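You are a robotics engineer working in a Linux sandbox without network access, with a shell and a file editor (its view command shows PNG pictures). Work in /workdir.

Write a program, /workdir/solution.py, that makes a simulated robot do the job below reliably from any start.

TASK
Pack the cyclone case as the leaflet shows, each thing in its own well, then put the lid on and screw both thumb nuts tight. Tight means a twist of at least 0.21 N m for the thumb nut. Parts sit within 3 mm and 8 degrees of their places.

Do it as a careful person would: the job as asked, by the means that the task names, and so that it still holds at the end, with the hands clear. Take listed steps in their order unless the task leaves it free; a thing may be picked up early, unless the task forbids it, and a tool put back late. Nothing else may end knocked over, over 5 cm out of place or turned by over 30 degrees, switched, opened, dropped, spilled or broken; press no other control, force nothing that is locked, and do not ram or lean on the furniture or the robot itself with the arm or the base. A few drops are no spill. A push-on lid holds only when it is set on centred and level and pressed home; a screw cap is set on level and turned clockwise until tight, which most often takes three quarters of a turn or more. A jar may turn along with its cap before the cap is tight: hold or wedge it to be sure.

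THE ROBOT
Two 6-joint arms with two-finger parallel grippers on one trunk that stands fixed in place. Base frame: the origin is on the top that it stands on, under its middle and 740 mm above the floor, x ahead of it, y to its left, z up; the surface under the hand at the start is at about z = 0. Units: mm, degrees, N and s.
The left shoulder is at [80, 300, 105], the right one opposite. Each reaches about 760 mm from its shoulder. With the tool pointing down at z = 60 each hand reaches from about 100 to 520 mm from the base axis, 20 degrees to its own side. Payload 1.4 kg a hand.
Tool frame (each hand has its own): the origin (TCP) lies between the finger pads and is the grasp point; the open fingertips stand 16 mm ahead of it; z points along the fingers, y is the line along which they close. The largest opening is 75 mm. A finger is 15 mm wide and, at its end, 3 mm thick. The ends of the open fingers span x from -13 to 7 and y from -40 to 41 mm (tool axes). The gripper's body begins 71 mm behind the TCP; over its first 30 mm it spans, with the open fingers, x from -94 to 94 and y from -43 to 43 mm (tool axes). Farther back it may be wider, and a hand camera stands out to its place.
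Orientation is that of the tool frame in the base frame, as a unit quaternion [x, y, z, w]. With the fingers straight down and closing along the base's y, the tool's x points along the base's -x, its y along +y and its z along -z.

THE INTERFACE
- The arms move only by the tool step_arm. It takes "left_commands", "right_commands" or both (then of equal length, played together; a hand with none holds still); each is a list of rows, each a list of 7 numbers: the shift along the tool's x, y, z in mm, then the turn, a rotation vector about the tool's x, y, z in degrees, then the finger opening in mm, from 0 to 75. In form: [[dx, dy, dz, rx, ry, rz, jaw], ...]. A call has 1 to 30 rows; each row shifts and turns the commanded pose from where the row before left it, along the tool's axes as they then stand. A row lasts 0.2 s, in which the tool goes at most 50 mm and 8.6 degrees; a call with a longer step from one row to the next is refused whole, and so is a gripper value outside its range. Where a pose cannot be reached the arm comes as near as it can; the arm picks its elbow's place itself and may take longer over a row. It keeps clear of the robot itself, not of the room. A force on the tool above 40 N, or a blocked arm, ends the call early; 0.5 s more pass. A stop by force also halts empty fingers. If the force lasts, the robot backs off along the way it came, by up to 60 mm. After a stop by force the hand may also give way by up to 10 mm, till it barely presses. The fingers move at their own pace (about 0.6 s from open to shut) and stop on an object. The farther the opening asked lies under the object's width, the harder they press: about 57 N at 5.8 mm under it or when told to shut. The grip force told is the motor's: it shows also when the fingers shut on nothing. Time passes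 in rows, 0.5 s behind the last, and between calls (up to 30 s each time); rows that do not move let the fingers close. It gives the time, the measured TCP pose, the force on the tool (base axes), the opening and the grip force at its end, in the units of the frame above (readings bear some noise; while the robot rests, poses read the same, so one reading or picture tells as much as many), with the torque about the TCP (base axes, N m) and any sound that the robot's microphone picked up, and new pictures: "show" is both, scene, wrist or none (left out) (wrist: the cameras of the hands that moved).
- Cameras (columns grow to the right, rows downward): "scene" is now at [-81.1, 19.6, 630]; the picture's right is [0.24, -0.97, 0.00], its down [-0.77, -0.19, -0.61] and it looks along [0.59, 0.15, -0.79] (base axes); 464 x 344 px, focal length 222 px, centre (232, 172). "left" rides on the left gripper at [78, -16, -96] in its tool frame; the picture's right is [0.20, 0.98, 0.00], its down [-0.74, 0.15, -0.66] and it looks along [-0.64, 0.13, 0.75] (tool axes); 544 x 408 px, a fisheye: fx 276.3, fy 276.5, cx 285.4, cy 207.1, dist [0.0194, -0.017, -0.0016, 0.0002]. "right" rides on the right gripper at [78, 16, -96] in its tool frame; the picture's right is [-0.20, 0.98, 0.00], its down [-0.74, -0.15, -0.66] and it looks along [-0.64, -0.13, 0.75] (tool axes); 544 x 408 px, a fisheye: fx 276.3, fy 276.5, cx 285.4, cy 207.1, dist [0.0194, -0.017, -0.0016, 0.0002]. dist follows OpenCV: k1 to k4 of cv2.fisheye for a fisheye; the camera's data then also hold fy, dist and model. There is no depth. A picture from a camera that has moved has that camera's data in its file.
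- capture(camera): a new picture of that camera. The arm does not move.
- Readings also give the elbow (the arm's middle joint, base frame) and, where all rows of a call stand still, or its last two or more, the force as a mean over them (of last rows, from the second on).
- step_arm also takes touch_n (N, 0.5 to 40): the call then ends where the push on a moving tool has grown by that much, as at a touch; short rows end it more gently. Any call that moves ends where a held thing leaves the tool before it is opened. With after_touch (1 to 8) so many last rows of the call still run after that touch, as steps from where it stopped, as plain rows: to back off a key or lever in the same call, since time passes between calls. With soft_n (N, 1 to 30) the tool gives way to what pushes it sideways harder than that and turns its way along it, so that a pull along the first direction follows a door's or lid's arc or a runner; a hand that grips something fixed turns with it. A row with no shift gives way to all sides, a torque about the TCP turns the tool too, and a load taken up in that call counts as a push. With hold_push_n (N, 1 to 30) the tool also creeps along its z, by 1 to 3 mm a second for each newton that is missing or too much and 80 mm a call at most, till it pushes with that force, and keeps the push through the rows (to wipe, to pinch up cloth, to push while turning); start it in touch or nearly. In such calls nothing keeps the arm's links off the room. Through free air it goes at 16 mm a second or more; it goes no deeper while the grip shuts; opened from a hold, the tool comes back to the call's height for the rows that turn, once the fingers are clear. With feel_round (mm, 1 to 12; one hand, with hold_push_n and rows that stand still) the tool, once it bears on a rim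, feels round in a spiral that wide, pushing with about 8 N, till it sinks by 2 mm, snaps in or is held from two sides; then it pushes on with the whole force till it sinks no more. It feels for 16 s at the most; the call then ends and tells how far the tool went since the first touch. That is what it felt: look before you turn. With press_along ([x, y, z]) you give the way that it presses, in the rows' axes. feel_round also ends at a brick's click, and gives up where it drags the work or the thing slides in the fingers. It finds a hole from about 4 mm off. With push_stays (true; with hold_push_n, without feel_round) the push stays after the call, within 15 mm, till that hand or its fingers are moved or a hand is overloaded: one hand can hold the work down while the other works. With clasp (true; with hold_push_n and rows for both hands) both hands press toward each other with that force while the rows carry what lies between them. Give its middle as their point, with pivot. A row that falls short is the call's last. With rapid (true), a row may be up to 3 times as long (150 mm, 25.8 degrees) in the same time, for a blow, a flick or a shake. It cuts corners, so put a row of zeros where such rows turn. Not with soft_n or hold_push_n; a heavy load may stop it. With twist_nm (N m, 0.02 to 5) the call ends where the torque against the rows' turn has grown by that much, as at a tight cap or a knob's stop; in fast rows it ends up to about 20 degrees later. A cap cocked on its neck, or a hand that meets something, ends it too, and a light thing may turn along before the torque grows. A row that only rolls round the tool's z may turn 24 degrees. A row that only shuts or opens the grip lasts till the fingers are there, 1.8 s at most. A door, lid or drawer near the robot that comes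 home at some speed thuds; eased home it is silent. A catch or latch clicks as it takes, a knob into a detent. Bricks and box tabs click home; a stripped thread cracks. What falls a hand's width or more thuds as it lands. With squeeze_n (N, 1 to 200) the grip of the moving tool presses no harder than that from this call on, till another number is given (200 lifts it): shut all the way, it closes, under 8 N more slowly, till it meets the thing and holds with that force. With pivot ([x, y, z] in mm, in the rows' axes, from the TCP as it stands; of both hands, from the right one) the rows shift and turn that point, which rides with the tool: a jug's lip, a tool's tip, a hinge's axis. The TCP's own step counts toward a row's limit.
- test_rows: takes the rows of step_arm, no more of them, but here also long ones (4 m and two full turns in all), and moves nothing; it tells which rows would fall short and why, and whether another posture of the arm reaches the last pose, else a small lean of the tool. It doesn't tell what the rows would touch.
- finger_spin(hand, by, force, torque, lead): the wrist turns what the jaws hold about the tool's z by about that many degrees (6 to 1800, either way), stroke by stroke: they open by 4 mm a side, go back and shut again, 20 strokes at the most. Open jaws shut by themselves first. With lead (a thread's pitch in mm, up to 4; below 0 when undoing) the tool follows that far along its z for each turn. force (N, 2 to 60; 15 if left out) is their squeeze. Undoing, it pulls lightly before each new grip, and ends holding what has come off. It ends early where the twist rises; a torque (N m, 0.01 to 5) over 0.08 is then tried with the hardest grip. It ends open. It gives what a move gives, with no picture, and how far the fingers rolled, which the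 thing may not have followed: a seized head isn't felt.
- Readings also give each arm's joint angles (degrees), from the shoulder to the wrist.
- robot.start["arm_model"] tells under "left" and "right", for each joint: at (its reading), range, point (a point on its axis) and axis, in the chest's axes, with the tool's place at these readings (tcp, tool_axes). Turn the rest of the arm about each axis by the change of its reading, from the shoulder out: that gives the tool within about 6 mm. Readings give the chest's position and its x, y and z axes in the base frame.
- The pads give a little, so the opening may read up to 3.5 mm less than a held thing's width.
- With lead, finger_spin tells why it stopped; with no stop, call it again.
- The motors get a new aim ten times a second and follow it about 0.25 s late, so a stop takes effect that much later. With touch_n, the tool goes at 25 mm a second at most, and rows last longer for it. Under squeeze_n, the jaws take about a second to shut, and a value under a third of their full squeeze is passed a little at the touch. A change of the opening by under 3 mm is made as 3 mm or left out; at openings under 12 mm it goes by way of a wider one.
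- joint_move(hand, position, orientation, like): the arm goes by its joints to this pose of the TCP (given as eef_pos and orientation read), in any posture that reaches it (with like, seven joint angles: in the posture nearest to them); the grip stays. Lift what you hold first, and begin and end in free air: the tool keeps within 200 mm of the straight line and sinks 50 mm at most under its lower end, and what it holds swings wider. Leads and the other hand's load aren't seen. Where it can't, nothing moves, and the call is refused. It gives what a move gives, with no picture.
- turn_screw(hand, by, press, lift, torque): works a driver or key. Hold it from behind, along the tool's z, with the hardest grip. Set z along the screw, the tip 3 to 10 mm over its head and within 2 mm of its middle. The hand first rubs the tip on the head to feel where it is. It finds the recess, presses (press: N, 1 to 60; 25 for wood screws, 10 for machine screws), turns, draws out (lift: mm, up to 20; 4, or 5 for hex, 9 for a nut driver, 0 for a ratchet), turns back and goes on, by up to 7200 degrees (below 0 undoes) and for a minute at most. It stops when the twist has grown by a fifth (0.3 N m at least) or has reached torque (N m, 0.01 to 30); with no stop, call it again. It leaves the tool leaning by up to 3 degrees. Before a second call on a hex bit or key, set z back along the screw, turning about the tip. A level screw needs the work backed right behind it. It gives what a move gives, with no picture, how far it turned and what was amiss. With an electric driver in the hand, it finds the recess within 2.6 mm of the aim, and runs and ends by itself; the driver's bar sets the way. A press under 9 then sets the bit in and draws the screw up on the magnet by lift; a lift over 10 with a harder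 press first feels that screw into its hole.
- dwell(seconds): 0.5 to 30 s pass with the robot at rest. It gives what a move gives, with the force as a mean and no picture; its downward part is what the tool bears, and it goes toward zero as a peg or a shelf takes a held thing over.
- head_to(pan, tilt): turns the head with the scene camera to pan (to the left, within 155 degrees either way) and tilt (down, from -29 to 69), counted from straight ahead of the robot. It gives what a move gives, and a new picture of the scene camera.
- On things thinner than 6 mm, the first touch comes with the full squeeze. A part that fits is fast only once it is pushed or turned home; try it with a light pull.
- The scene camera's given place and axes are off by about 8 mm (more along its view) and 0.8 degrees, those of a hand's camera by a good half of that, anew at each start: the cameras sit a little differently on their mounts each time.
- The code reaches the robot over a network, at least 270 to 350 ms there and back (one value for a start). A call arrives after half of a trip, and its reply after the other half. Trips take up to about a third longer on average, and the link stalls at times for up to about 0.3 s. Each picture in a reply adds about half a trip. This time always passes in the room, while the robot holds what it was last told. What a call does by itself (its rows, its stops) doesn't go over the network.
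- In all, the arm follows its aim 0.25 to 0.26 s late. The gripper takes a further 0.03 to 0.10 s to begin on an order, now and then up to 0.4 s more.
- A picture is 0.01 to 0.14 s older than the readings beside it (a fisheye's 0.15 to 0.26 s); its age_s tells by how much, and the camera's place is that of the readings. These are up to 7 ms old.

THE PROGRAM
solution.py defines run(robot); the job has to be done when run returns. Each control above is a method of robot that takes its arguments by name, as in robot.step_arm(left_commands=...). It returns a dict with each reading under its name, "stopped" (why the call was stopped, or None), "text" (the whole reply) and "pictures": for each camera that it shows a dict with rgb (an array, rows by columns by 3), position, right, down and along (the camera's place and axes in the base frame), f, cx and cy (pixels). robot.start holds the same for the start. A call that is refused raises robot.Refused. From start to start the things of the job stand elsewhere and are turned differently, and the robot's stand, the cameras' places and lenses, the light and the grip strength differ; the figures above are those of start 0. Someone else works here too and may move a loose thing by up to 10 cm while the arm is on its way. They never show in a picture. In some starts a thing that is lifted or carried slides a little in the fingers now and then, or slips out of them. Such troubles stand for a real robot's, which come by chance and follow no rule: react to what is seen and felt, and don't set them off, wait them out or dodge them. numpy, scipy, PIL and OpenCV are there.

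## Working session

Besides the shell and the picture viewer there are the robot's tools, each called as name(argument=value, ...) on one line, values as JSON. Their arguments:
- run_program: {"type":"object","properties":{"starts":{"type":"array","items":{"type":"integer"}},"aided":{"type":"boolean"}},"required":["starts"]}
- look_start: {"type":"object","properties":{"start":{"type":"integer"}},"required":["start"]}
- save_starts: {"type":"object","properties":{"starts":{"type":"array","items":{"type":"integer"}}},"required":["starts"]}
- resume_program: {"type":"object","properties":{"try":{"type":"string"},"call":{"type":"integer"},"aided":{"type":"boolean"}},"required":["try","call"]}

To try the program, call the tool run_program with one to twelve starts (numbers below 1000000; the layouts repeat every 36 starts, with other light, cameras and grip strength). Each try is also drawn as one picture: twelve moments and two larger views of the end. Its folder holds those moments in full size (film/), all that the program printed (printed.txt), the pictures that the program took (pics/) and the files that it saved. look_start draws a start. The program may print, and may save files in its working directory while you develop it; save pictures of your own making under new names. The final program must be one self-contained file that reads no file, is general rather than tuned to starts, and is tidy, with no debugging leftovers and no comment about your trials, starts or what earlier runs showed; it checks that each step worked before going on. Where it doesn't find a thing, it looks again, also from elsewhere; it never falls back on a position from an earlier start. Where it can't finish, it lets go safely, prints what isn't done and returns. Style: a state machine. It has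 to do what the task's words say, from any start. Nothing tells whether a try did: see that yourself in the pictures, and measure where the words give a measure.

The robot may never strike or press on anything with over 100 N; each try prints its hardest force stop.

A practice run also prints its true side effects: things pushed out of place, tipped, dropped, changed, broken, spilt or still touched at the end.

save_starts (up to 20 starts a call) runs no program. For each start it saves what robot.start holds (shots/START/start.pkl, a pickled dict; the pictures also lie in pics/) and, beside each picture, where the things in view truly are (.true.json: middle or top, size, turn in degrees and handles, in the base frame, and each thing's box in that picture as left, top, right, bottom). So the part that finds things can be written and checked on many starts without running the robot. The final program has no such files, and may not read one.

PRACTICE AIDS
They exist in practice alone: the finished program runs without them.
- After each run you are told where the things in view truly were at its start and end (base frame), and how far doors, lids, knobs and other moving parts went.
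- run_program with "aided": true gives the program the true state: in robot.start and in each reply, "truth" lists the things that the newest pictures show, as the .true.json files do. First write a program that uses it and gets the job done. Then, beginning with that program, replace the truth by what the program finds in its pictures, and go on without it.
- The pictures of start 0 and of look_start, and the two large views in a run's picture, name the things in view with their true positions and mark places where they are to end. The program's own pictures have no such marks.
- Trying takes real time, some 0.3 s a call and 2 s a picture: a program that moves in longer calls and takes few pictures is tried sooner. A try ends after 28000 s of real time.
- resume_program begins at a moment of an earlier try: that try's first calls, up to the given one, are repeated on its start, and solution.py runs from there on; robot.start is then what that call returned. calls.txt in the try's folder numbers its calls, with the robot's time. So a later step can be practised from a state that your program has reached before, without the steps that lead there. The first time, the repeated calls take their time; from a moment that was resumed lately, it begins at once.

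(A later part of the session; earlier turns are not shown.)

View /workdir/v/lay.png

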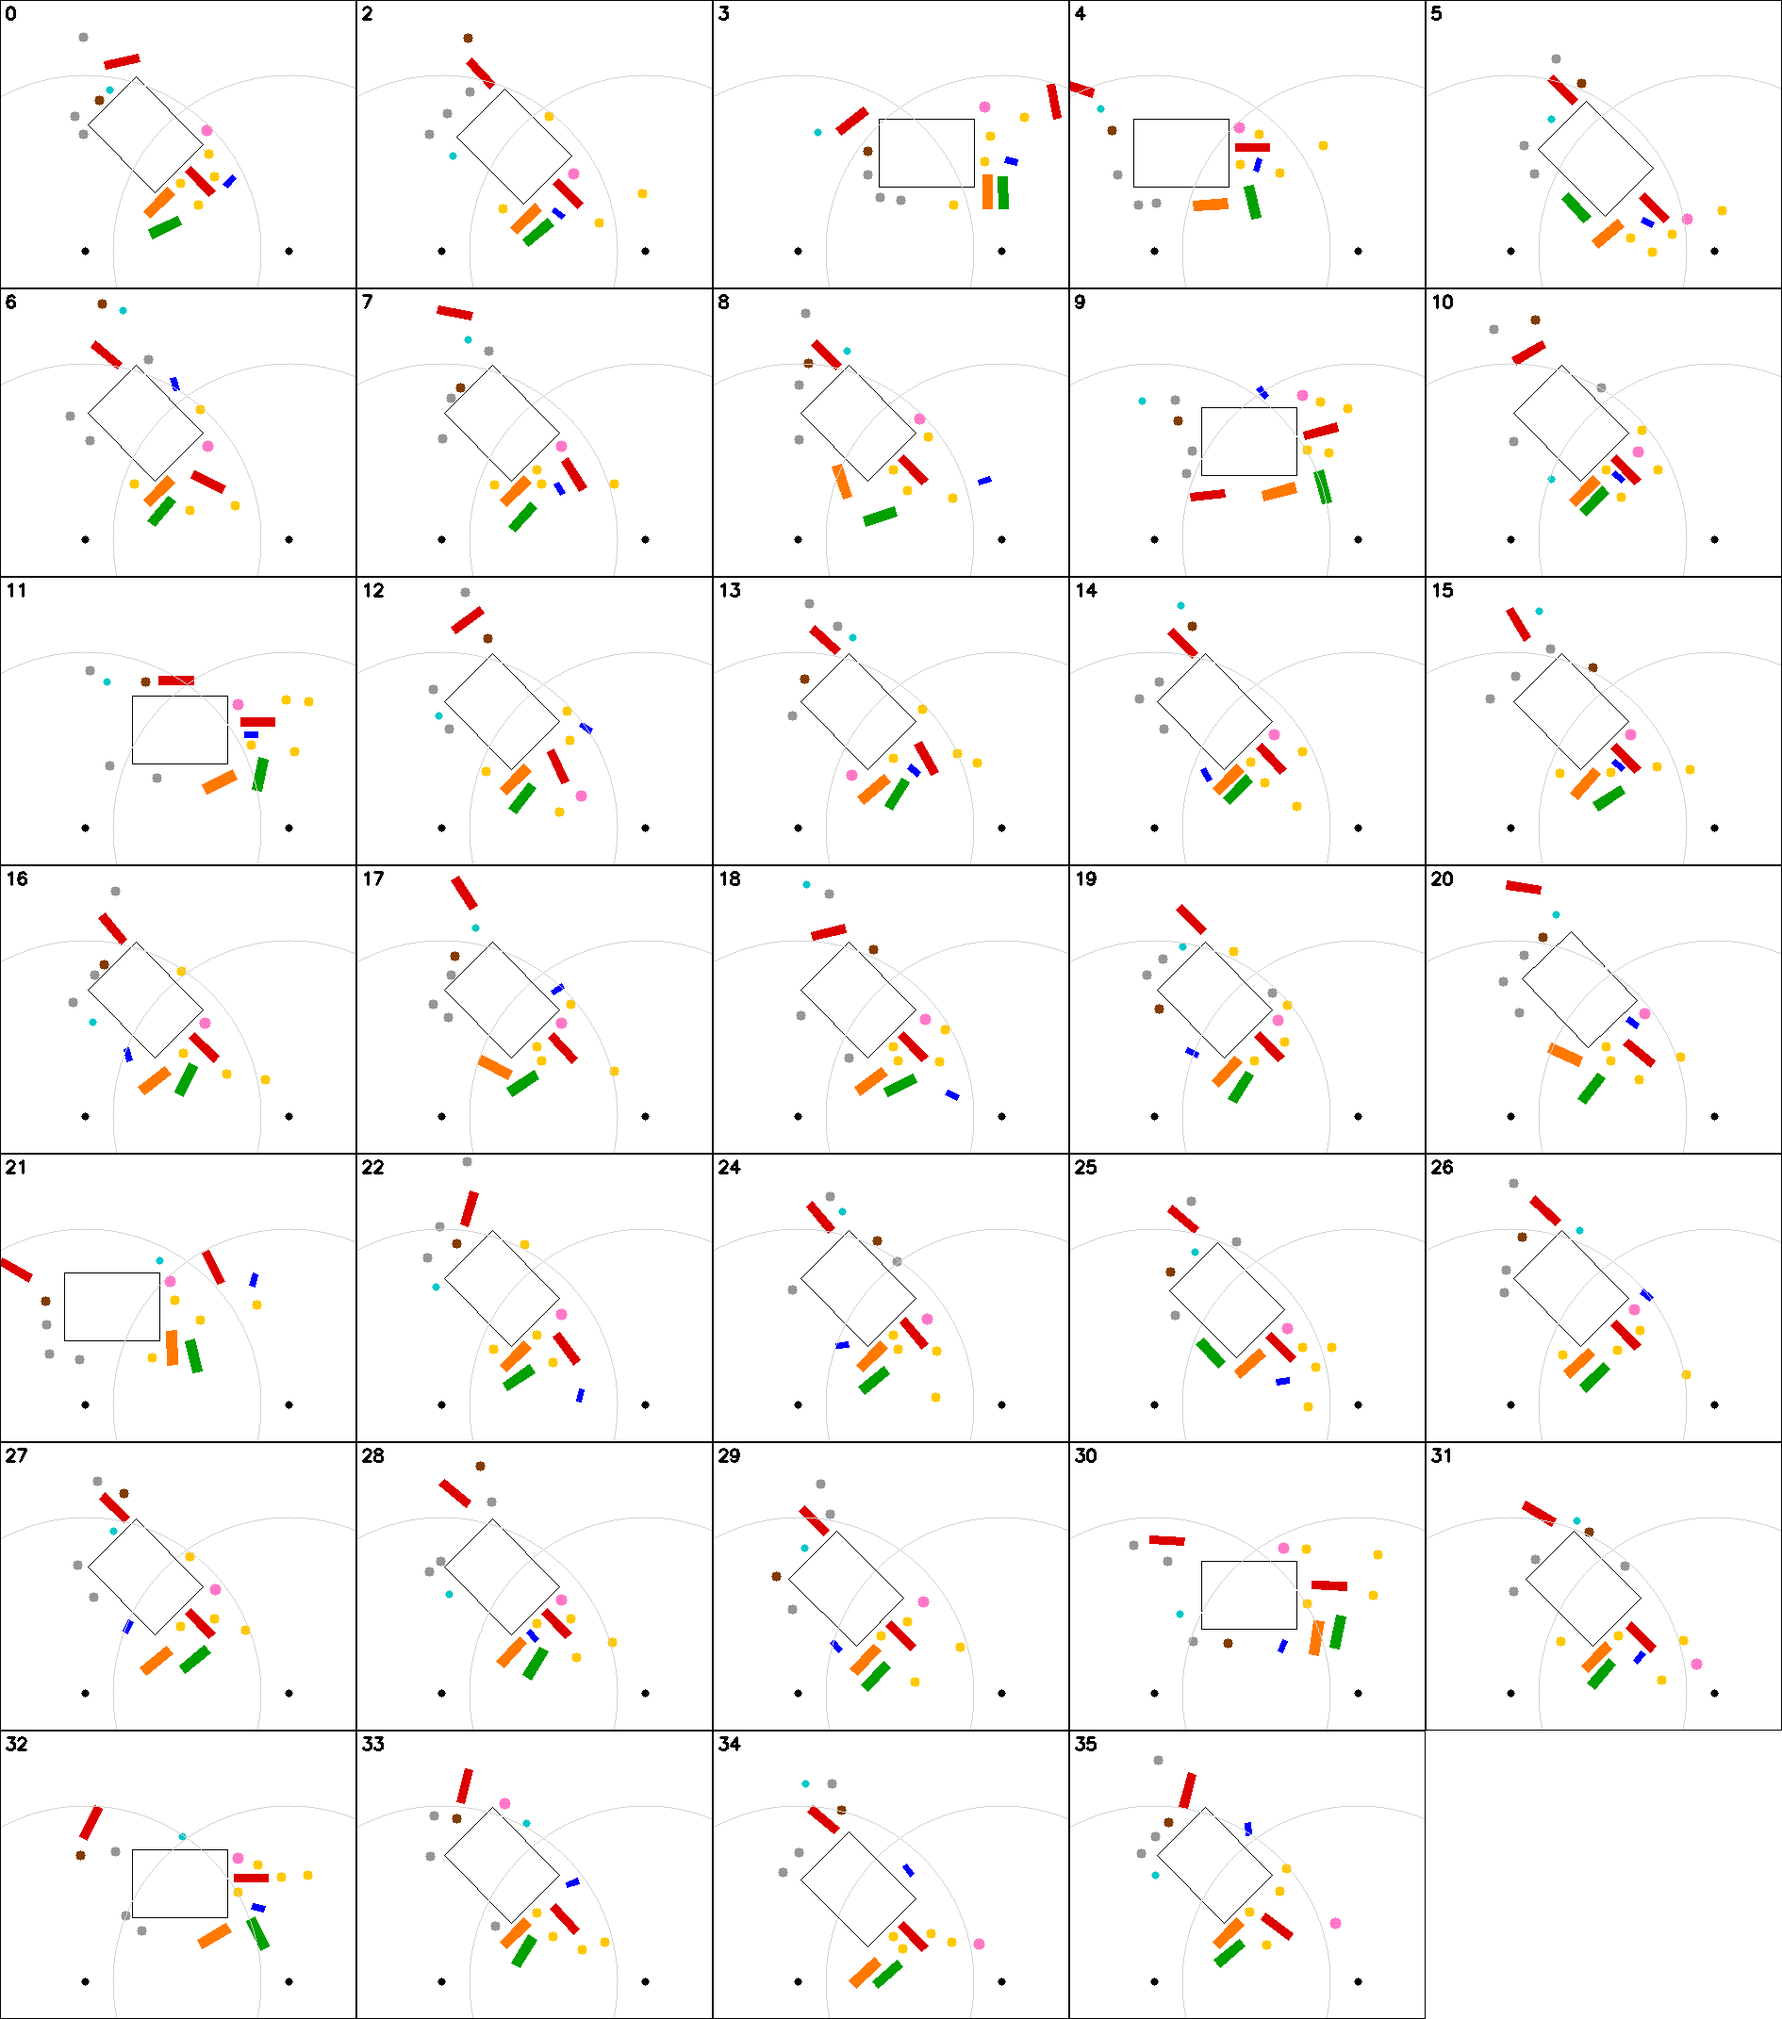

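```bash
cd /workdir; cat > kin0.py <<'E'
import pickle,numpy as np,os
from scipy.spatial.transform import Rotation as Rot
np.set_printoptions(precision=2,suppress=True,linewidth=150)
def fk(m,q):
    R=np.eye(3);t=np.zeros(3);pts=[];ax=[]
    for a,p,q0,qi in zip(m['axis'],m['point'],m['at'],q):
        a=np.array(a,float);p=np.array(p,float)
        pts.append(R@p+t);ax.append(R@a)
        if np.linalg.norm(a)<.5: continue
        r=Rot.from_rotvec(a/np.linalg.norm(a)*np.radians(qi-q0)).as_matrix()
        t=t+R@(p-r@p);R=R@r
    return R@np.array(m['tcp'])+t,R@np.array(m['tool_axes']).T,np.array(pts),np.array(ax)
for s in [0,2,4,21]:
    d=pickle.load(open(f'shots/{s}/start.pkl','rb'))
    print(s,d['chest position'],d['left_eef_pos'],d['left_orientation'],d['right_eef_pos'],d['right_orientation'])
    for h in['left','right']:
        m=d['arm_model'][h]
        p,R,pts,ax=fk(m,[0,0,0,90,0,90,0])
        print(h,p,R.ravel());
        if s==0: print(np.c_[pts,ax])
    for c,v in d['pictures'].items(): print(c,{k:v[k] for k in v if k in('f','fy','cx','cy','dist','position')})
E
python3 kin0.py; python3 - <<'E'
import pickle,os,numpy as np
from scipy.spatial.transform import Rotation as Rot
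np.set_printoptions(precision=3,suppress=True,linewidth=150)
for s in [0,2,3,4,5,6]:
    d=pickle.load(open(f'/workdir/shots/{s}/start.pkl','rb'))
    for h in['left','right']:
        R=Rot.from_quat(d[h+'_orientation']).as_matrix();c=d['pictures'][h]
        print(s,h,R.T@(np.array(c['position'])-d[h+'_eef_pos']),R.T@c['right'],R.T@c['along'],c['f'],c['rgb'].shape,d['pictures']['scene']['f'])
E
```

```text
0 [0.1, -0.0, 104.9] [397.7, 295.2, 115.9] [-0.001, 1.0, -0.004, -0.007] [393.8, -299.7, 130.6] [-0.002, 1.0, 0.005, -0.008]
left [565.27 300.05 280.06] [-0.  0.  1. -0.  1. -0. -1. -0. -0.]
[[ 60.   300.   -40.9    0.     0.    -1.  ]
 [ 80.   300.    -0.    -0.     1.     0.  ]
 [ 80.   300.    -0.     0.     0.     0.  ]
 [ 79.97 300.02 264.05  -0.     1.    -0.  ]
 [324.94 300.02 323.98  -0.     1.    -0.  ]
 [398.91 300.01 363.5   -0.    -0.     1.  ]
 [434.25 300.04 324.07  -1.     0.     0.  ]]
right [ 565.33 -300.    280.01] [-0.  0.  1. -0.  1. -0. -1.  0. -0.]
[[  60.   -300.    -40.9     0.      0.      1.  ]
 [  80.   -299.94    0.      0.      1.      0.  ]
 [  80.   -299.94    0.      0.      0.      0.  ]
 [  79.96 -299.98  264.03    0.      1.     -0.  ]
 [ 325.01 -299.99  324.05    0.      1.      0.  ]
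 [ 399.1  -299.98  363.52   -0.      0.     -1.  ]
 [ 434.32 -300.05  324.06    1.     -0.     -0.  ]]
scene {'position': array([-81.1,  19.6, 630. ]), 'f': 221.6, 'cx': 232.0, 'cy': 172.0}
right {'position': array([ 317.1, -284.6,  227.6]), 'f': 276.3, 'cx': 285.4, 'cy': 207.1, 'fy': 276.5, 'dist': array([ 0.02, -0.02, -0.  ,  0.  ])}
left {'position': array([319.8, 279.5, 213.4]), 'f': 276.3, 'cx': 285.4, 'cy': 207.1, 'fy': 276.5, 'dist': array([ 0.02, -0.02, -0.  ,  0.  ])}
2 [0.1, 0.0, 104.9] [395.1, 295.6, 118.3] [-0.002, 1.0, -0.003, -0.013] [305.2, -295.4, 124.3] [0.0, 1.0, 0.005, -0.011]
left [565.34 299.99 279.95] [-0.  0.  1. -0.  1. -0. -1. -0. -0.]
right [ 565.32 -300.01  280.08] [ 0. -0.  1. -0.  1.  0. -1. -0.  0.]
scene {'position': array([-85.6,   1.5, 622. ]), 'f': 179.6, 'cx': 232.0, 'cy': 172.0}
right {'position': array([ 228.9, -280. ,  221.6]), 'f': 276.3, 'cx': 285.4, 'cy': 207.1, 'fy': 276.5, 'dist': array([ 0.02, -0.02, -0.  ,  0.  ])}
left {'position': array([319.2, 280.9, 216.7]), 'f': 276.3, 'cx': 285.4, 'cy': 207.1, 'fy': 276.5, 'dist': array([ 0.02, -0.02, -0.  ,  0.  ])}
4 [0.0, -0.1, 105.0] [188.5, 629.6, 110.2] [-0.003, 1.0, 0.007, -0.003] [396.0, -295.5, 119.4] [0.003, 1.0, 0.003, -0.018]
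left [565.31 300.02 280.05] [-0. -0.  1.  0.  1. -0. -1. -0. -0.]
right [ 565.26 -299.94  280.1 ] [-0. -0.  1. -0.  1.  0. -1. -0. -0.]
scene {'position': array([-92.3,  27.2, 620.5]), 'f': 173.1, 'cx': 232.0, 'cy': 172.0}
right {'position': array([ 321.8, -279.5,  217.8]), 'f': 276.3, 'cx': 285.4, 'cy': 207.1, 'fy': 276.5, 'dist': array([ 0.02, -0.02, -0.  ,  0.  ])}
left {'position': array([110.8, 612.6, 206.7]), 'f': 276.3, 'cx': 285.4, 'cy': 207.1, 'fy': 276.5, 'dist': array([ 0.02, -0.02, -0.  ,  0.  ])}
21 [0.1, 0.1, 105.1] [396.3, 295.8, 112.3] [-0.001, 1.0, -0.003, -0.009] [396.3, -295.0, 118.9] [0.0, 1.0, 0.004, -0.018]
left [565.36 299.99 279.92] [-0.  0.  1. -0.  1.  0. -1. -0. -0.]
right [ 565.25 -300.02  280.04] [-0.  0.  1. -0.  1. -0. -1. -0. -0.]
scene {'position': array([-82. ,  33.6, 634.8]), 'f': 185.0, 'cx': 232.0, 'cy': 172.0}
right {'position': array([ 321.6, -279.8,  217.6]), 'f': 276.3, 'cx': 285.4, 'cy': 207.1, 'fy': 276.5, 'dist': array([ 0.02, -0.02, -0.  ,  0.  ])}
left {'position': array([320.9, 279.5, 210.2]), 'f': 276.3, 'cx': 285.4, 'cy': 207.1, 'fy': 276.5, 'dist': array([ 0.02, -0.02, -0.  ,  0.  ])}
0 left [ 79.288 -16.318 -96.272] [ 0.202  0.979 -0.003] [-0.643  0.134  0.754] 276.3 (408, 544, 3) 221.6
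0 right [ 78.178  16.373 -95.604] [-0.204  0.979 -0.001] [-0.642 -0.133  0.755] 276.3 (408, 544, 3) 221.6
2 left [ 78.491 -14.975 -96.304] [0.203 0.979 0.002] [-0.644  0.132  0.754] 276.3 (408, 544, 3) 179.6
2 right [ 78.42   16.364 -95.439] [-0.203  0.979 -0.001] [-0.643 -0.133  0.754] 276.3 (408, 544, 3) 179.6
3 left [ 78.002 -15.376 -96.417] [ 0.203  0.979 -0.001] [-0.643  0.134  0.754] 276.3 (408, 544, 3) 210.6
3 right [ 78.024  16.027 -95.358] [-0.203  0.979 -0.001] [-0.642 -0.132  0.755] 276.3 (408, 544, 3) 210.6
4 left [ 78.375 -15.182 -96.257] [ 0.201  0.98  -0.   ] [-0.644  0.132  0.753] 276.3 (408, 544, 3) 173.1
4 right [ 77.788  16.126 -95.568] [-0.203  0.979 -0.   ] [-0.643 -0.133  0.754] 276.3 (408, 544, 3) 173.1
5 left [ 77.924 -16.069 -96.592] [ 0.201  0.98  -0.003] [-0.642  0.134  0.755] 276.3 (408, 544, 3) 208.8
5 right [ 78.394  16.168 -95.414] [-0.204  0.979 -0.001] [-0.643 -0.133  0.754] 276.3 (408, 544, 3) 208.8
6 left [ 78.125 -15.162 -96.622] [0.203 0.979 0.   ] [-0.642  0.133  0.755] 276.3 (408, 544, 3) 178.7
6 right [ 78.333  16.324 -95.682] [-0.203  0.979 -0.   ] [-0.644 -0.133  0.754] 276.3 (408, 544, 3) 178.7
```

```bash
cd /workdir; cat > ex_lib.py <<'E'
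import numpy as np, pickle, time, os
from scipy.spatial.transform import Rotation as Rot
np.set_printoptions(precision=2,suppress=True,linewidth=170)
def pose(r,h): return Rot.from_quat(r[h+'_orientation']).as_matrix(), np.array(r[h+'_eef_pos'],float)
def Rz(a): return Rot.from_euler('z',a,degrees=True).as_matrix()
def Ry(a): return Rot.from_euler('y',a,degrees=True).as_matrix()
def Rx(a): return Rot.from_euler('x',a,degrees=True).as_matrix()
DOWN=np.diag([-1.,1,-1])
def tool(yaw,pitch=0): return Rz(yaw)@Ry(-pitch)@DOWN
def rows(R0,p0,R1,p1,jaw,v=40,w=8):
    rv=Rot.from_matrix(R0.T@R1).as_rotvec(degrees=True)
    n=int(max(1,np.ceil(np.linalg.norm(p1-p0)/v),np.ceil(np.linalg.norm(rv)/w)))
    out=[];R=R0;dR=Rot.from_rotvec(rv/n,degrees=True).as_matrix()
    for i in range(n):
        out.append([float(x) for x in [*(R.T@(p1-p0)/n),*(rv/n),jaw]]);R=R@dR
    return out
class X:
    def __init__(s,robot):
        s.rb=robot;s.r=robot.start;s.cmd={h:pose(s.r,h) for h in('left','right')};s.jaw={'left':75,'right':75}
    def go(s,h,R,p,jaw=None,show='none',v=40,hold=0,**k):
        if jaw is not None: s.jaw[h]=jaw
        p=np.array(p,float)
        rw=rows(*s.cmd[h],R,p,s.jaw[h],v)+[[0,0,0,0,0,0,s.jaw[h]]]*hold
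        while rw:
            s.r=s.rb.step_arm(**{h+'_commands':rw[:30]},show=show if len(rw)<=30 else 'none',**k);rw=rw[30:]
        s.cmd[h]=(R,p)
        Rm,pm=pose(s.r,h)
        print(h,'cmd',p,'err',pm-p,Rot.from_matrix(Rm@R.T).as_rotvec(degrees=True),'q',s.r[h+'_joint angles'],'F',s.r[h+'_contact_force'],'w',s.r[h+'_width'],s.r['stopped'],'t',s.r['t'])
        return s.r
E
cat > ex1.py <<'E'
def run(robot):
    print(os.getcwd(),os.listdir('.'),[a for a in dir(robot) if a[0]!='_'])
    x=X(robot)
    R,p=x.cmd['right']
    for i in range(3): r=x.go('right',R,p)
    print(r['text'])
    x.go('left',tool(0),[380,300,220])
    x.go('right',tool(0),[350,-280,220])
    x.go('right',tool(30,30),[350,-100,250])
    # leaflet
    x.go('right',tool(0,30),[420,-100,260],show='wrist',hold=2)
    x.go('right',tool(0,35),[480,-30,230],show='wrist',hold=2)
    x.go('right',tool(0,35),[500,-160,230],show='wrist',hold=2)
    x.go('right',tool(0,30),[450,-160,160],show='wrist',hold=2)
    x.go('right',tool(0,30),[450,-30,160],show='wrist',hold=2)
    x.go('right',tool(0,-20),[330,-80,200],show='wrist',hold=2)
    x.go('right',tool(60,20),[330,50,220],show='both',hold=2)
    x.go('left',tool(0,-10),[300,240,200],show='wrist',hold=2)
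    print(x.r['text'])
    print(x.r.get('truth'))
E
cat ex_lib.py ex1.py > solution.py
```

```text
(no output)
```

run_program(starts=[3], aided=true)

```text
start 3: the program ran to its end; ended at 26 s after 14 calls; force stops 0; side effects: none; picture: runs/005_start3/film.png
truly, at the start (base frame, mm): cyclone case middle [350.0, -80.0, 51.0], turned -90.0 degrees; large battery middle [399.0, -269.0, 31.0], turned 40.0 degrees; large battery middle [454.0, -367.0, 31.0], turned -36.0 degrees; large battery middle [325.0, -250.0, 31.0], turned -90.0 degrees; large battery middle [197.0, -161.0, 31.0], turned -100.0 degrees; tablet tube middle [410.0, 241.0, 33.0], turned 175.0 degrees; antiseptic flask middle [355.0, 93.0, 33.0], turned 6.0 degrees; pocket radio middle [232.0, -305.0, 31.0], turned 2.0 degrees; pocket torch middle [235.0, -259.0, 15.0], turned 0.0 degrees; flat sardine tin middle [443.0, 139.0, 30.0], turned -52.0 degrees; flat sardine tin middle [501.0, -455.0, 30.0], turned -169.0 degrees; storm candle middle [210.0, -3.0, 29.0], turned -111.0 degrees; storm candle middle [284.0, 94.0, 29.0], turned -86.0 degrees; storm candle middle [217.0, 58.0, 29.0], turned -99.0 degrees; storm matchbox middle [325.0, -330.0, 27.0], turned -105.0 degrees; bandage roll middle [485.0, -250.0, 27.0], turned -178.0 degrees
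truly, at the end (base frame, mm): cyclone case middle [350.0, -80.0, 51.0], turned -90.0 degrees; large battery middle [399.0, -269.0, 31.0], turned 40.0 degrees; large battery middle [325.0, -250.0, 31.0], turned -90.0 degrees; large battery middle [197.0, -161.0, 31.0], turned -100.0 degrees; tablet tube middle [410.0, 241.0, 33.0], turned 175.0 degrees; antiseptic flask middle [355.0, 93.0, 33.0], turned 6.0 degrees; pocket radio middle [232.0, -305.0, 31.0], turned 2.0 degrees; pocket torch middle [235.0, -259.0, 15.0], turned 0.0 degrees; flat sardine tin middle [443.0, 139.0, 30.0], turned -52.0 degrees; storm candle middle [210.0, -3.0, 29.0], turned -111.0 degrees; storm candle middle [284.0, 94.0, 29.0], turned -86.0 degrees; storm candle middle [217.0, 58.0, 29.0], turned -99.0 degrees; bandage roll middle [485.0, -250.0, 27.0], turned -178.0 degrees; orange lid middle [260.0, 291.0, 44.0], turned -83.0 degrees; cyclone case leaflet middle [618.0, -80.0, 133.0], turned -90.0 degrees; orange half middle [830.0, 100.0, 158.0], turned 90.0 degrees
0.2, 0.0, 71.2, 43.6, 104.0, -15.5]
right_elbow: [153.8, -179.1, 333.0]
left joints allow a turn about the tool's z of: [130.0, -110.0]
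chest position: [0.1, 0.2, 105.0]
chest axes: [[1.0, 0.0, 0.0], [0.0, 1.0, 0.0], [0.0, 0.0, 1.0]]
head pan, tilt: [5.1, 58.9]
[{'name': 'cyclone case', 'centre': [350.0, -80.0, 51.0], 'size': [280.0, 200.0, 102.0], 'yaw': -90.0, 'tilt': 0, 'foot_top_z': [0.0, 102.0]}, {'name': 'large battery', 'centre': [399.0, -269.0, 31.0], 'size': [33.0, 33.0, 61.0], 'yaw': 40.0, 'tilt': 0, 'foot_top_z': [0.0, 61.0]}, {'name': 'large battery', 'centre': [325.0, -250.0, 31.0], 'size': [33.0, 33.0, 61.0], 'yaw': -90.0, 'tilt': 0, 'foot_top_z': [0.0, 61.0]}, {'name': 'large battery', 'centre': [197.0, -161.0, 31.0], 'size': [33.0, 33.0, 61.0], 'yaw': -100.0, 'tilt': 0, 'foot_top_z': [0.0, 61.0]}, {'name': 'tablet tube', 'centre': [410.0, 241.0, 33.0], 'size': [24.0, 24.0, 66.0], 'yaw': 175.0, 'tilt': 0, 'foot_top_z': [0.0, 66.0]}, {'name': 'antiseptic flask', 'centre': [355.0, 93.0, 33.0], 'size': [28.0, 28.0, 65.0], 'yaw': 6.0, 'tilt': 0, 'foot_top_z': [0.0, 65.0]}, {'name': 'pocket radio', 'centre': [232.0, -305.0, 31.0], 'size': [96.0, 28.0, 62.0], 'yaw': 2.0, 'tilt': 0, 'foot_top_z': [0.0, 62.0]}, {'name': 'pocket torch', 'centre': [235.0, -259.0, 15.0], 'size': [100.0, 29.0, 29.0], 'yaw': 0.0, 'tilt': 0, 'foot_top_z': [0.0, 29.0]}, {'name': 'flat sardine tin', 'centre': [443.0, 139.0, 30.0], 'size': [102.0, 24.0, 60.0], 'yaw': -52.0, 'tilt': 0, 'foot_top_z': [0.0, 60.0]}, {'name': 'storm candle', 'centre': [210.0, -3.0, 29.0], 'size': [30.0, 30.0, 58.0], 'yaw': -111.0, 'tilt': 0, 'foot_top_z': [0.0, 58.0]}, {'name': 'storm candle', 'centre': [284.0, 94.0, 29.0], 'size': [30.0, 30.0, 58.0], 'yaw': -86.0, 'tilt': 0, 'foot_top_z': [0.0, 58.0]}, {'name': 'storm candle', 'centre': [217.0, 58.0, 29.0], 'size': [30.0, 30.0, 58.0], 'yaw': -99.0, 'tilt': 0, 'foot_top_z': [0.0, 58.0]}, {'name':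 'bandage roll', 'centre': [485.0, -250.0, 27.0], 'size': [36.0, 36.0, 54.0], 'yaw': -178.0, 'tilt': 0, 'foot_top_z': [0.0, 54.0]}, {'name': 'orange lid', 'centre': [260.0, 291.0, 44.0], 'size': [280.0, 200.0, 87.0], 'yaw': -83.0, 'tilt': 0, 'foot_top_z': [0.0, 87.0]}, {'name': 'cyclone case leaflet', 'centre': [618.0, -80.0, 133.0], 'size': [420.0, 193.0, 265.0], 'yaw': -90.0, 'tilt': 0, 'foot_top_z': [0.0, 265.0]}, {'name': 'orange half', 'centre': [830.0, 100.0, 158.0], 'size': [72.0, 72.0, 36.0], 'yaw': 90.0, 'tilt': 0, 'foot_top_z': [140.0, 176.0]}]
```

```bash
cd /workdir; head -c 5000 runs/005_start3/printed.txt; ls runs/005_start3 runs/005_start3/pics; cat runs/005_start3/calls.txt | cut -c1-200
```

```text
/workdir/runs/005_start3 ['.link', 'solution.py', 'printed.txt', 'pics'] ['Refused', 'start']
right cmd [ 396.9 -295.6  119.5] err [0.1 0.3 0. ] [0. 0. 0.] q [0.5, 26.3, 0.0, 73.7, 81.8, 89.6, 0.6] F [-0.5, -0.4, 0.9] w 75.1 None t 0.9
right cmd [ 396.9 -295.6  119.5] err [0.1 0.3 0. ] [0. 0. 0.] q [0.5, 26.3, 0.0, 73.7, 81.8, 89.6, 0.6] F [-0.5, -0.6, -0.6] w 75.1 None t 1.9
right cmd [ 396.9 -295.6  119.5] err [0.1 0.3 0. ] [0. 0. 0.] q [0.5, 26.3, 0.0, 73.7, 81.8, 89.6, 0.6] F [0.0, -0.6, 1.0] w 75.1 None t 3.0
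t: 3.0
left_eef_pos: [395.7, 295.4, 112.7]
left_orientation: [-0.002, 1.0, -0.003, -0.011]
left_contact_force: [0.1, 0.2, -1.0]
left_mean force: [-0.31, 0.13, 0.01]
left_moment: [0.0, 0.0, -0.01]
left_width: 75.1
left_finger_force: 0.0
left_joint angles: [0.5, 25.2, 0.0, 76.6, 79.3, 89.7, 0.7]
left_elbow: [193.0, 299.0, 344.0]
right_eef_pos: [397.0, -295.3, 119.5]
right_orientation: [0.001, 1.0, 0.003, -0.016]
right_contact_force: [0.0, -0.6, 1.0]
right_mean force: [0.17, 0.19, -0.15]
right_moment: [0.0, -0.01, -0.01]
right_width: 75.1
right_finger_force: 0.1
right_joint angles: [0.5, 26.3, 0.0, 73.7, 81.8, 89.6, 0.6]
right_elbow: [197.1, -298.9, 342.2]
right joints allow a turn about the tool's z of: [120.0, -120.0]
chest position: [0.1, 0.2, 105.0]
chest axes: [[1.0, 0.0, 0.0], [0.0, 1.0, 0.0], [0.0, 0.0, 1.0]]
head pan, tilt: [5.1, 58.9]
left cmd [380. 300. 220.] err [  9.9  -4.  -72.6] [-0.34  1.6   0.23] q [0.4, 25.1, 0.0, 69.0, 87.5, 89.7, 0.7] F [1.2, -0.3, -0.6] w 75.1 None t 4.3
right cmd [ 350. -280.  220.] err [ 29.2 -10.6 -69.9] [0.34 1.72 0.  ] q [1.3, 22.6, 0.0, 72.0, 87.1, 89.7, 1.3] F [1.0, -1.0, -2.0] w 75.1 None t 5.5
right cmd [ 350. -100.  250.] err [ 28.5  -8.5 -64.5] [ 0.15  2.03 -0.3 ] q [30.6, 6.4, 0.0, 85.8, 59.5, 89.3, 1.3] F [6.7, 2.8, 4.1] w 75.1 None t 7.6
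right cmd [ 420. -100.  260.] err [ 26.9  -7.6 -60.7] [0.49 0.82 0.37] q [29.0, 22.9, 0.0, 61.4, 69.3, 103.0, 25.6] F [-4.9, -1.0, -3.0] w 75.1 None t 9.6
right cmd [480. -30. 230.] err [ 26.6 -11.6 -59.8] [0.44 0.81 0.14] q [33.4, 41.9, 0.0, 39.8, 68.6, 107.7, 28.8] F [-5.9, -4.0, -4.1] w 75.1 None t 11.6
right cmd [ 500. -160.  230.] err [ 28.5  -8.3 -71.9] [-0.26  1.76 -0.68] q [17.8, 29.2, 0.0, 63.5, 55.6, 100.2, 15.5] F [4.9, 1.6, 2.3] w 75.1 None t 13.8
right cmd [ 450. -160.  160.] err [ 27.5 -12.  -69.3] [-0.38  1.76 -0.34] q [18.9, 21.0, 0.0, 89.0, 43.1, 99.3, 16.9] F [1.7, 1.0, 0.7] w 75.1 None t 15.8
right cmd [450. -30. 160.] err [ 26.7  -9.4 -60.6] [0.8  0.68 0.1 ] q [34.6, 34.9, 0.0, 66.3, 53.6, 105.5, 31.2] F [-5.1, -4.0, -1.3] w 75.1 None t 18.1
right cmd [330. -80. 200.] err [ 85.6  16.8 -80.8] [  0.34 -24.81  -0.06] q [31.5, 44.0, 0.0, 44.2, 87.5, 92.2, 31.4] F [-8.1, -5.3, -3.5] w 75.1 None t 19.9
right cmd [330.  50. 220.] err [ 79.4  16.1 -91.2] [ -0.1  -23.37  -0.42] q [52.2, 30.2, 0.0, 71.2, 43.6, 104.0, -15.4] F [4.4, 3.5, 1.1] w 75.1 None t 23.1
left cmd [300. 240. 200.] err [ 10.9  -1.  -66.4] [ 0.09  0.78 -0.24] q [10.7, 16.0, 0.0, 87.2, 87.5, 88.1, 10.3] F [3.4, 0.7, 1.3] w 75.1 None t 25.3
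t: 25.3
left_eef_pos: [310.9, 239.0, 133.6]
left_orientation: [0.002, 0.996, 0.001, -0.094]
left_contact_force: [3.4, 0.7, 1.3]
left_mean force: [5.77, -0.19, 1.82]
left_moment: [0.01, -0.01, -0.05]
left_width: 75.1
left_finger_force: 0.0
left_joint angles: [10.7, 16.0, 0.0, 87.2, 87.5, 88.1, 10.3]
left_elbow: [151.1, 283.0, 359.1]
right_eef_pos: [409.3, 66.1, 128.8]
right_orientation: [-0.497, 0.807, -0.016, 0.32]
right_contact_force: [3.5, 4.1, 1.4]
right_mean force: [3.55, 5.12, 1.38]
right_moment: [-0.01, 0.06, 0.0]
right_width: 75.1
right_finger_force: 0.0
right_joint angles: [52.2, 30.2, 0.0, 71.2, 43.6, 104.0, -15.5]
right_elbow: [153.8, -179.1, 333.0]
left joints allow a turn about the tool's z of: [130.0, -110.0]
chest position: [0.1, 0.2, 105.0]
chest axes: [[1.0, 0.0, 0.0], [0.0, 1.0, 0.0], [0.0, 0.0, 1.0]]
head pan, tilt: [5.1, 58.9]
[{'name': 'cyclone case', 'centre': [350.0, -80.0, 51.0], 'size': [280.0, 200.0, 102.0], 'yaw': -90.0, 'tilt': 0, 'foot_top_z': [0.0, 102.0]}, {'name': 'large battery', 'centre': [399.0, -269.0, 31.0], 'size': [33.0, 33.0, 61.0], 'yaw': 40.0, 'tilt': 0, 'foot_top_z': [0.0, 61.0]}, {'name': 'large battery', 'centre': [325.0, -250.0, 31.0], 'size': [33.0, 33.0, 61.0], 'yaw': -90.0, 'tilt': 0, 'foot_top_z': [0.0, 61.0]}, {'name': 'large battery', 'centre': [197.0, -161.0, 31.0], 'size': [33.0, 33.0, 61.0], 'yaw': -100.0, 'tilt': 0, 'foot_top_z': [0.0, 61.0]}, {'name': 'tablet tube', 'centre': [410.0, 241.0, 33.0], 'size': [24.0, 24.0, 66.0], 'yaw': 175.0, 'tilt': 0, 'foot_top_z': [0.0, 66.0]}, {'name': 'antiseptic flask', 'centre': [355.0, 93.0, 33.0], 'size': [28.0, 28.0, 65.0], 'yaw': 6.0, 'tilt': 0, 'foot_top_z': [0.0, 65.0]}, {'name': 'pocket radio', 'centre': [232.0, -305.0, 31.0], 'size': [96.0, 28.0, 62.0], 'yaw': 2.0, 'tilt':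 0, 'foot_top_z': [0.0, 62.0]}, {'name': 'pocket torch', 'centre': [235.0, -259.0, 15.0], 'size': [100.0, 29.0, 29.0], 'yaw': 0.0, 'tiruns/005_start3:
calls.txt
film
film.png
pics
printed.txt
solution.py

runs/005_start3/pics:
000_left.json
000_left.png
000_right.json
000_right.png
000_scene.json
000_scene.png
008_right.json
008_right.png
009_right.json
009_right.png
011_right.json
011_right.png
012_right.json
012_right.png
013_right.json
013_right.png
015_right.json
015_right.png
016_right.json
016_right.png
016_scene.json
016_scene.png
017_left.json
017_left.png
1 0.9 s step_arm
2 1.9 s step_arm
3 3.0 s step_arm
4 4.3 s step_arm
5 5.5 s step_arm
6 7.6 s step_arm
7 9.6 s step_arm
8 11.6 s step_arm
9 13.8 s step_arm
10 15.8 s step_arm
11 18.1 s step_arm
12 19.9 s step_arm
13 23.1 s step_arm
14 25.3 s step_arm
```

View /workdir/runs/005_start3/film.png

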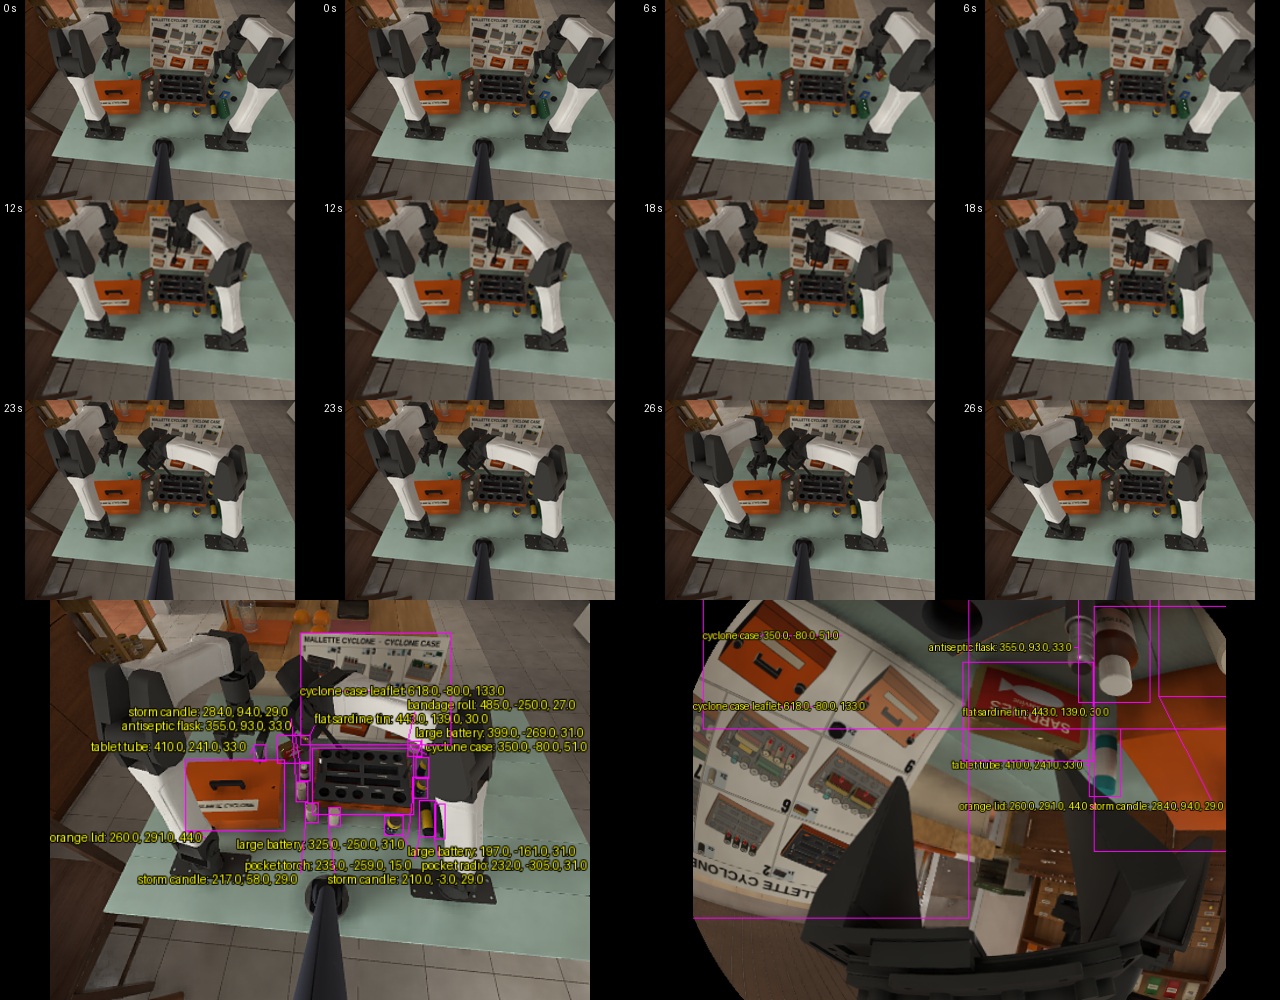

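```bash
cd /workdir; python3 -c "
from PIL import Image
M=Image.new('RGB',(816*2,612*2))
for i,n in enumerate(['008','009','011','013']):
    M.paste(Image.open(f'runs/005_start3/pics/{n}_right.png').rotate(180).resize((816,612),Image.LANCZOS),((i%2)*816,(i//2)*612))
M.save('v/a.png')"
```

```text
(no output)
```

View /workdir/v/a.png

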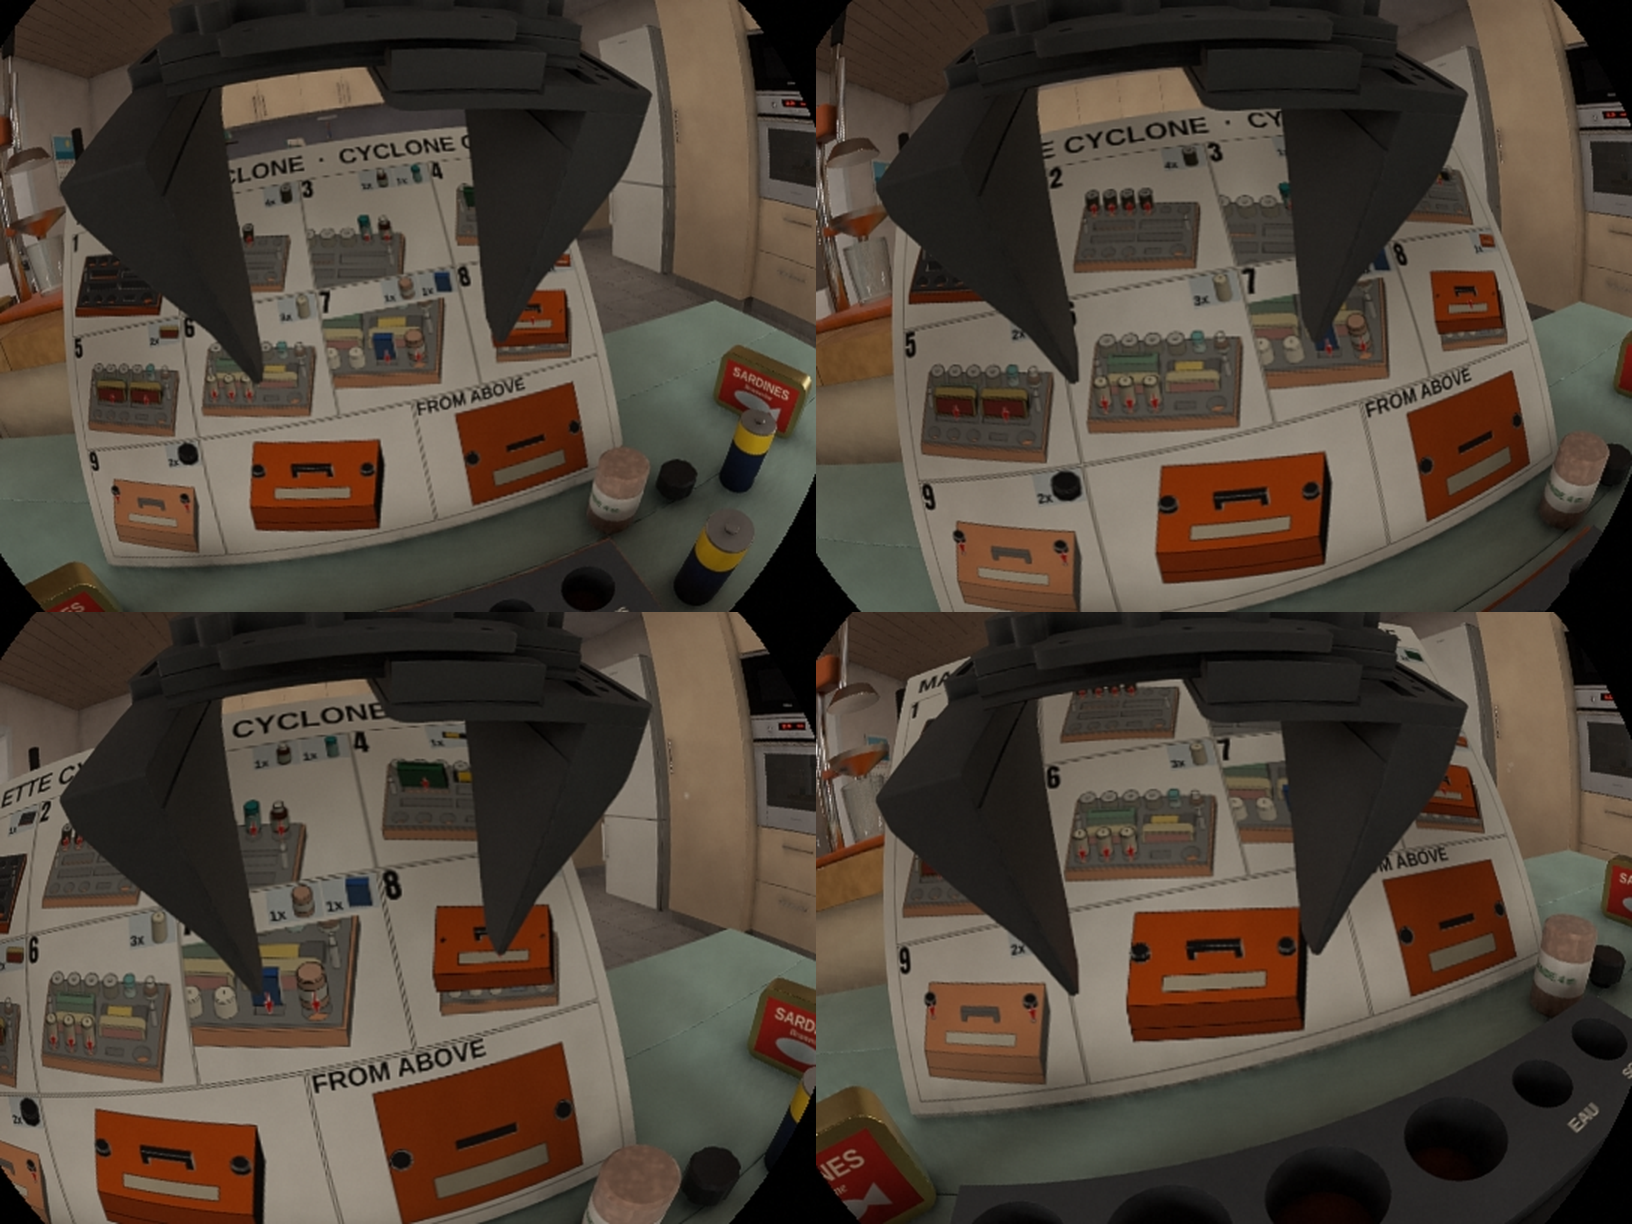

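```bash
cd /workdir; cat > ex_lib.py <<'E'
import numpy as np, pickle, time, os
from scipy.spatial.transform import Rotation as Rot
np.set_printoptions(precision=2,suppress=True,linewidth=170)
def pose(r,h): return Rot.from_quat(r[h+'_orientation']).as_matrix(), np.array(r[h+'_eef_pos'],float)
def Rz(a): return Rot.from_euler('z',a,degrees=True).as_matrix()
def Ry(a): return Rot.from_euler('y',a,degrees=True).as_matrix()
def Rx(a): return Rot.from_euler('x',a,degrees=True).as_matrix()
DOWN=np.diag([-1.,1,-1])
def tool(yaw,pitch=0,roll=0): return Rz(yaw)@Ry(-pitch)@Rz(roll)@DOWN
BASE={'left':np.array([60.,300,105]),'right':np.array([60.,-300,105])}
LO={'left':np.array([-173,-88,-88,-88,-88,-118.]),'right':np.array([-148,-88,-88,-88,-88,-118.])}
HI={'left':np.array([148,118,85,88,88,118.]),'right':np.array([173,118,85,88,88,118.])}
def joints(r,h):
    q=r[h+'_joint angles'];s=1 if h=='right' else -1
    return np.array([s*q[0],q[1],q[3]-90,q[4],-s*(q[5]-90),s*q[6]])
TOOL=np.array([[0,0,1.],[0,1,0],[-1,0,0]])
def fk(h,a):
    R=Rz(a[0]);p=BASE[h]+R@[20,0,0]
    R=R@Ry(a[1]);p=p+R@[0,0,264.]
    R=R@Ry(a[2]);p=p+R@[245,0,60.]
    R=R@Ry(a[3]);p=p+R@[74,0,0.]
    R=R@Rz(a[4])@Rx(a[5])@TOOL
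    return R,p+R@[44,0,166.35]
def ik(h,R,p):
    W=p-R@[44,0,166.35]-BASE[h]
    a1=np.degrees(np.arctan2(W[1],W[0]));R1=Rz(a1);W=R1.T@W;Q=R1.T@R@TOOL.T
    z=Q[:,0];a5=np.degrees(np.arcsin(np.clip(z[1],-1,1)));phi=np.degrees(np.arctan2(-z[2],z[0]))
    M=Rz(a5).T@Ry(phi).T@Q;a6=np.degrees(np.arctan2(M[2,1],M[1,1]))
    J=W-Ry(phi)@[74,0,0]-[20,0,0];L1=264;L2=np.hypot(245,60);d=np.hypot(J[0],J[2])
    c=(d*d-L1*L1-L2*L2)/(2*L1*L2)
    if abs(c)>1: return None
    b=np.arccos(c);a2=np.degrees(np.arctan2(J[0],J[2])-np.arctan2(L2*np.sin(b),L1+L2*np.cos(b)))
    a3=np.degrees(b)-np.degrees(np.arctan2(245,60))
    return np.array([a1,a2,a3,phi-a2-a3,a5,a6])
def ok(h,R,p,m=1):
    a=ik(h,R,np.array(p,float))
    return a is not None and (a>LO[h]+m).all() and (a<HI[h]-m).all() and a[2]>-68
def step(R0,p0,R1,p1,jaw):
    return [float(x) for x in [*(R0.T@(p1-p0)),*Rot.from_matrix(R0.T@R1).as_rotvec(degrees=True),jaw]]
class X:
    def __init__(s,robot):
        s.rb=robot;s.r=robot.start;s.cmd={h:pose(s.r,h) for h in('left','right')};s.jaw={'left':75,'right':75};s.log=[]
    def go(s,h,R,p,jaw=None,show='none',v=40,w=7,hold=0,quiet=False,**k):
        if jaw is not None: s.jaw[h]=jaw
        p=np.array(p,float)
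        if not ok(h,R,p): print('unreachable',p,ik(h,R,p)); return None
        a0=ik(h,*s.cmd[h]);a1=ik(h,R,p);n=1
        while True:
            P=[fk(h,a0+(a1-a0)*i/n) for i in range(n+1)]
            rw=[step(*P[i],*P[i+1],s.jaw[h]) for i in range(n)]
            if max(np.linalg.norm(x[:3]) for x in rw)<=v and max(np.linalg.norm(x[3:6]) for x in rw)<=w: break
            n+=1
        rw+=[[0,0,0,0,0,0,s.jaw[h]]]*hold
        while rw:
            s.r=s.rb.step_arm(**{h+'_commands':rw[:30]},show=show if len(rw)<=30 else 'none',**k);rw=rw[30:]
        s.cmd[h]=(R,p)
        Rm,pm=pose(s.r,h)
        s.log.append(dict(h=h,cmd=a1,r=s.r))
        if not quiet: print(h[0],'cmd',p,'err',pm-p,'dq',joints(s.r,h)-a1,'mv',np.sign(np.round(a1-a0,2)).astype(int),'F',s.r[h+'_contact_force'],s.r['stopped'],'t',s.r['t'])
        return s.r
    def save(s): pickle.dump(s.log,open('log.pkl','wb'))
E
cat > ex1.py <<'E'
def run(robot):
    x=X(robot);rng=np.random.default_rng(0)
    t0=time.time()
    for h,sg in(('right',1),('left',-1)):
        print(fk(h,joints(x.r,h))[1]-pose(x.r,h)[1], ik(h,*pose(x.r,h))-joints(x.r,h))
        x.go(h,tool(0,5),[380,-sg*300,150])
        n=0
        while n<14:
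            p=np.array([rng.uniform(240,400),rng.uniform(-120,140),rng.uniform(135,190)])
            yaw=np.degrees(np.arctan2(p[1]-BASE[h][1],p[0]-60))
            R=tool(yaw+rng.uniform(-20,20),rng.uniform(0,15),rng.uniform(-100,100) if n>3 else -yaw)
            if not ok(h,R,p,2): continue
            x.go(h,R,p,show='wrist',hold=2);n+=1
        R=tool(sg*40,0);p=np.array([320.,-sg*80,125])
        x.go(h,R,p)
        if h=='right':
            for d in [(0,0,0),(2,0,0),(4,0,0),(6,0,0),(8,0,0),(10,0,0),(6,0,0),(2,0,0),(-2,0,0),(-6,0,0),(-6,0,4),(-6,0,8),(-6,0,12),(-6,0,8),(-6,0,4),(-6,0,0),(-6,0,-4)]:
                x.go(h,R,p+d)
        x.go(h,tool(0,5),[380,-sg*300,150])
    x.save();print(time.time()-t0)
E
cat ex_lib.py ex1.py > solution.py
```

```text
(no output)
```

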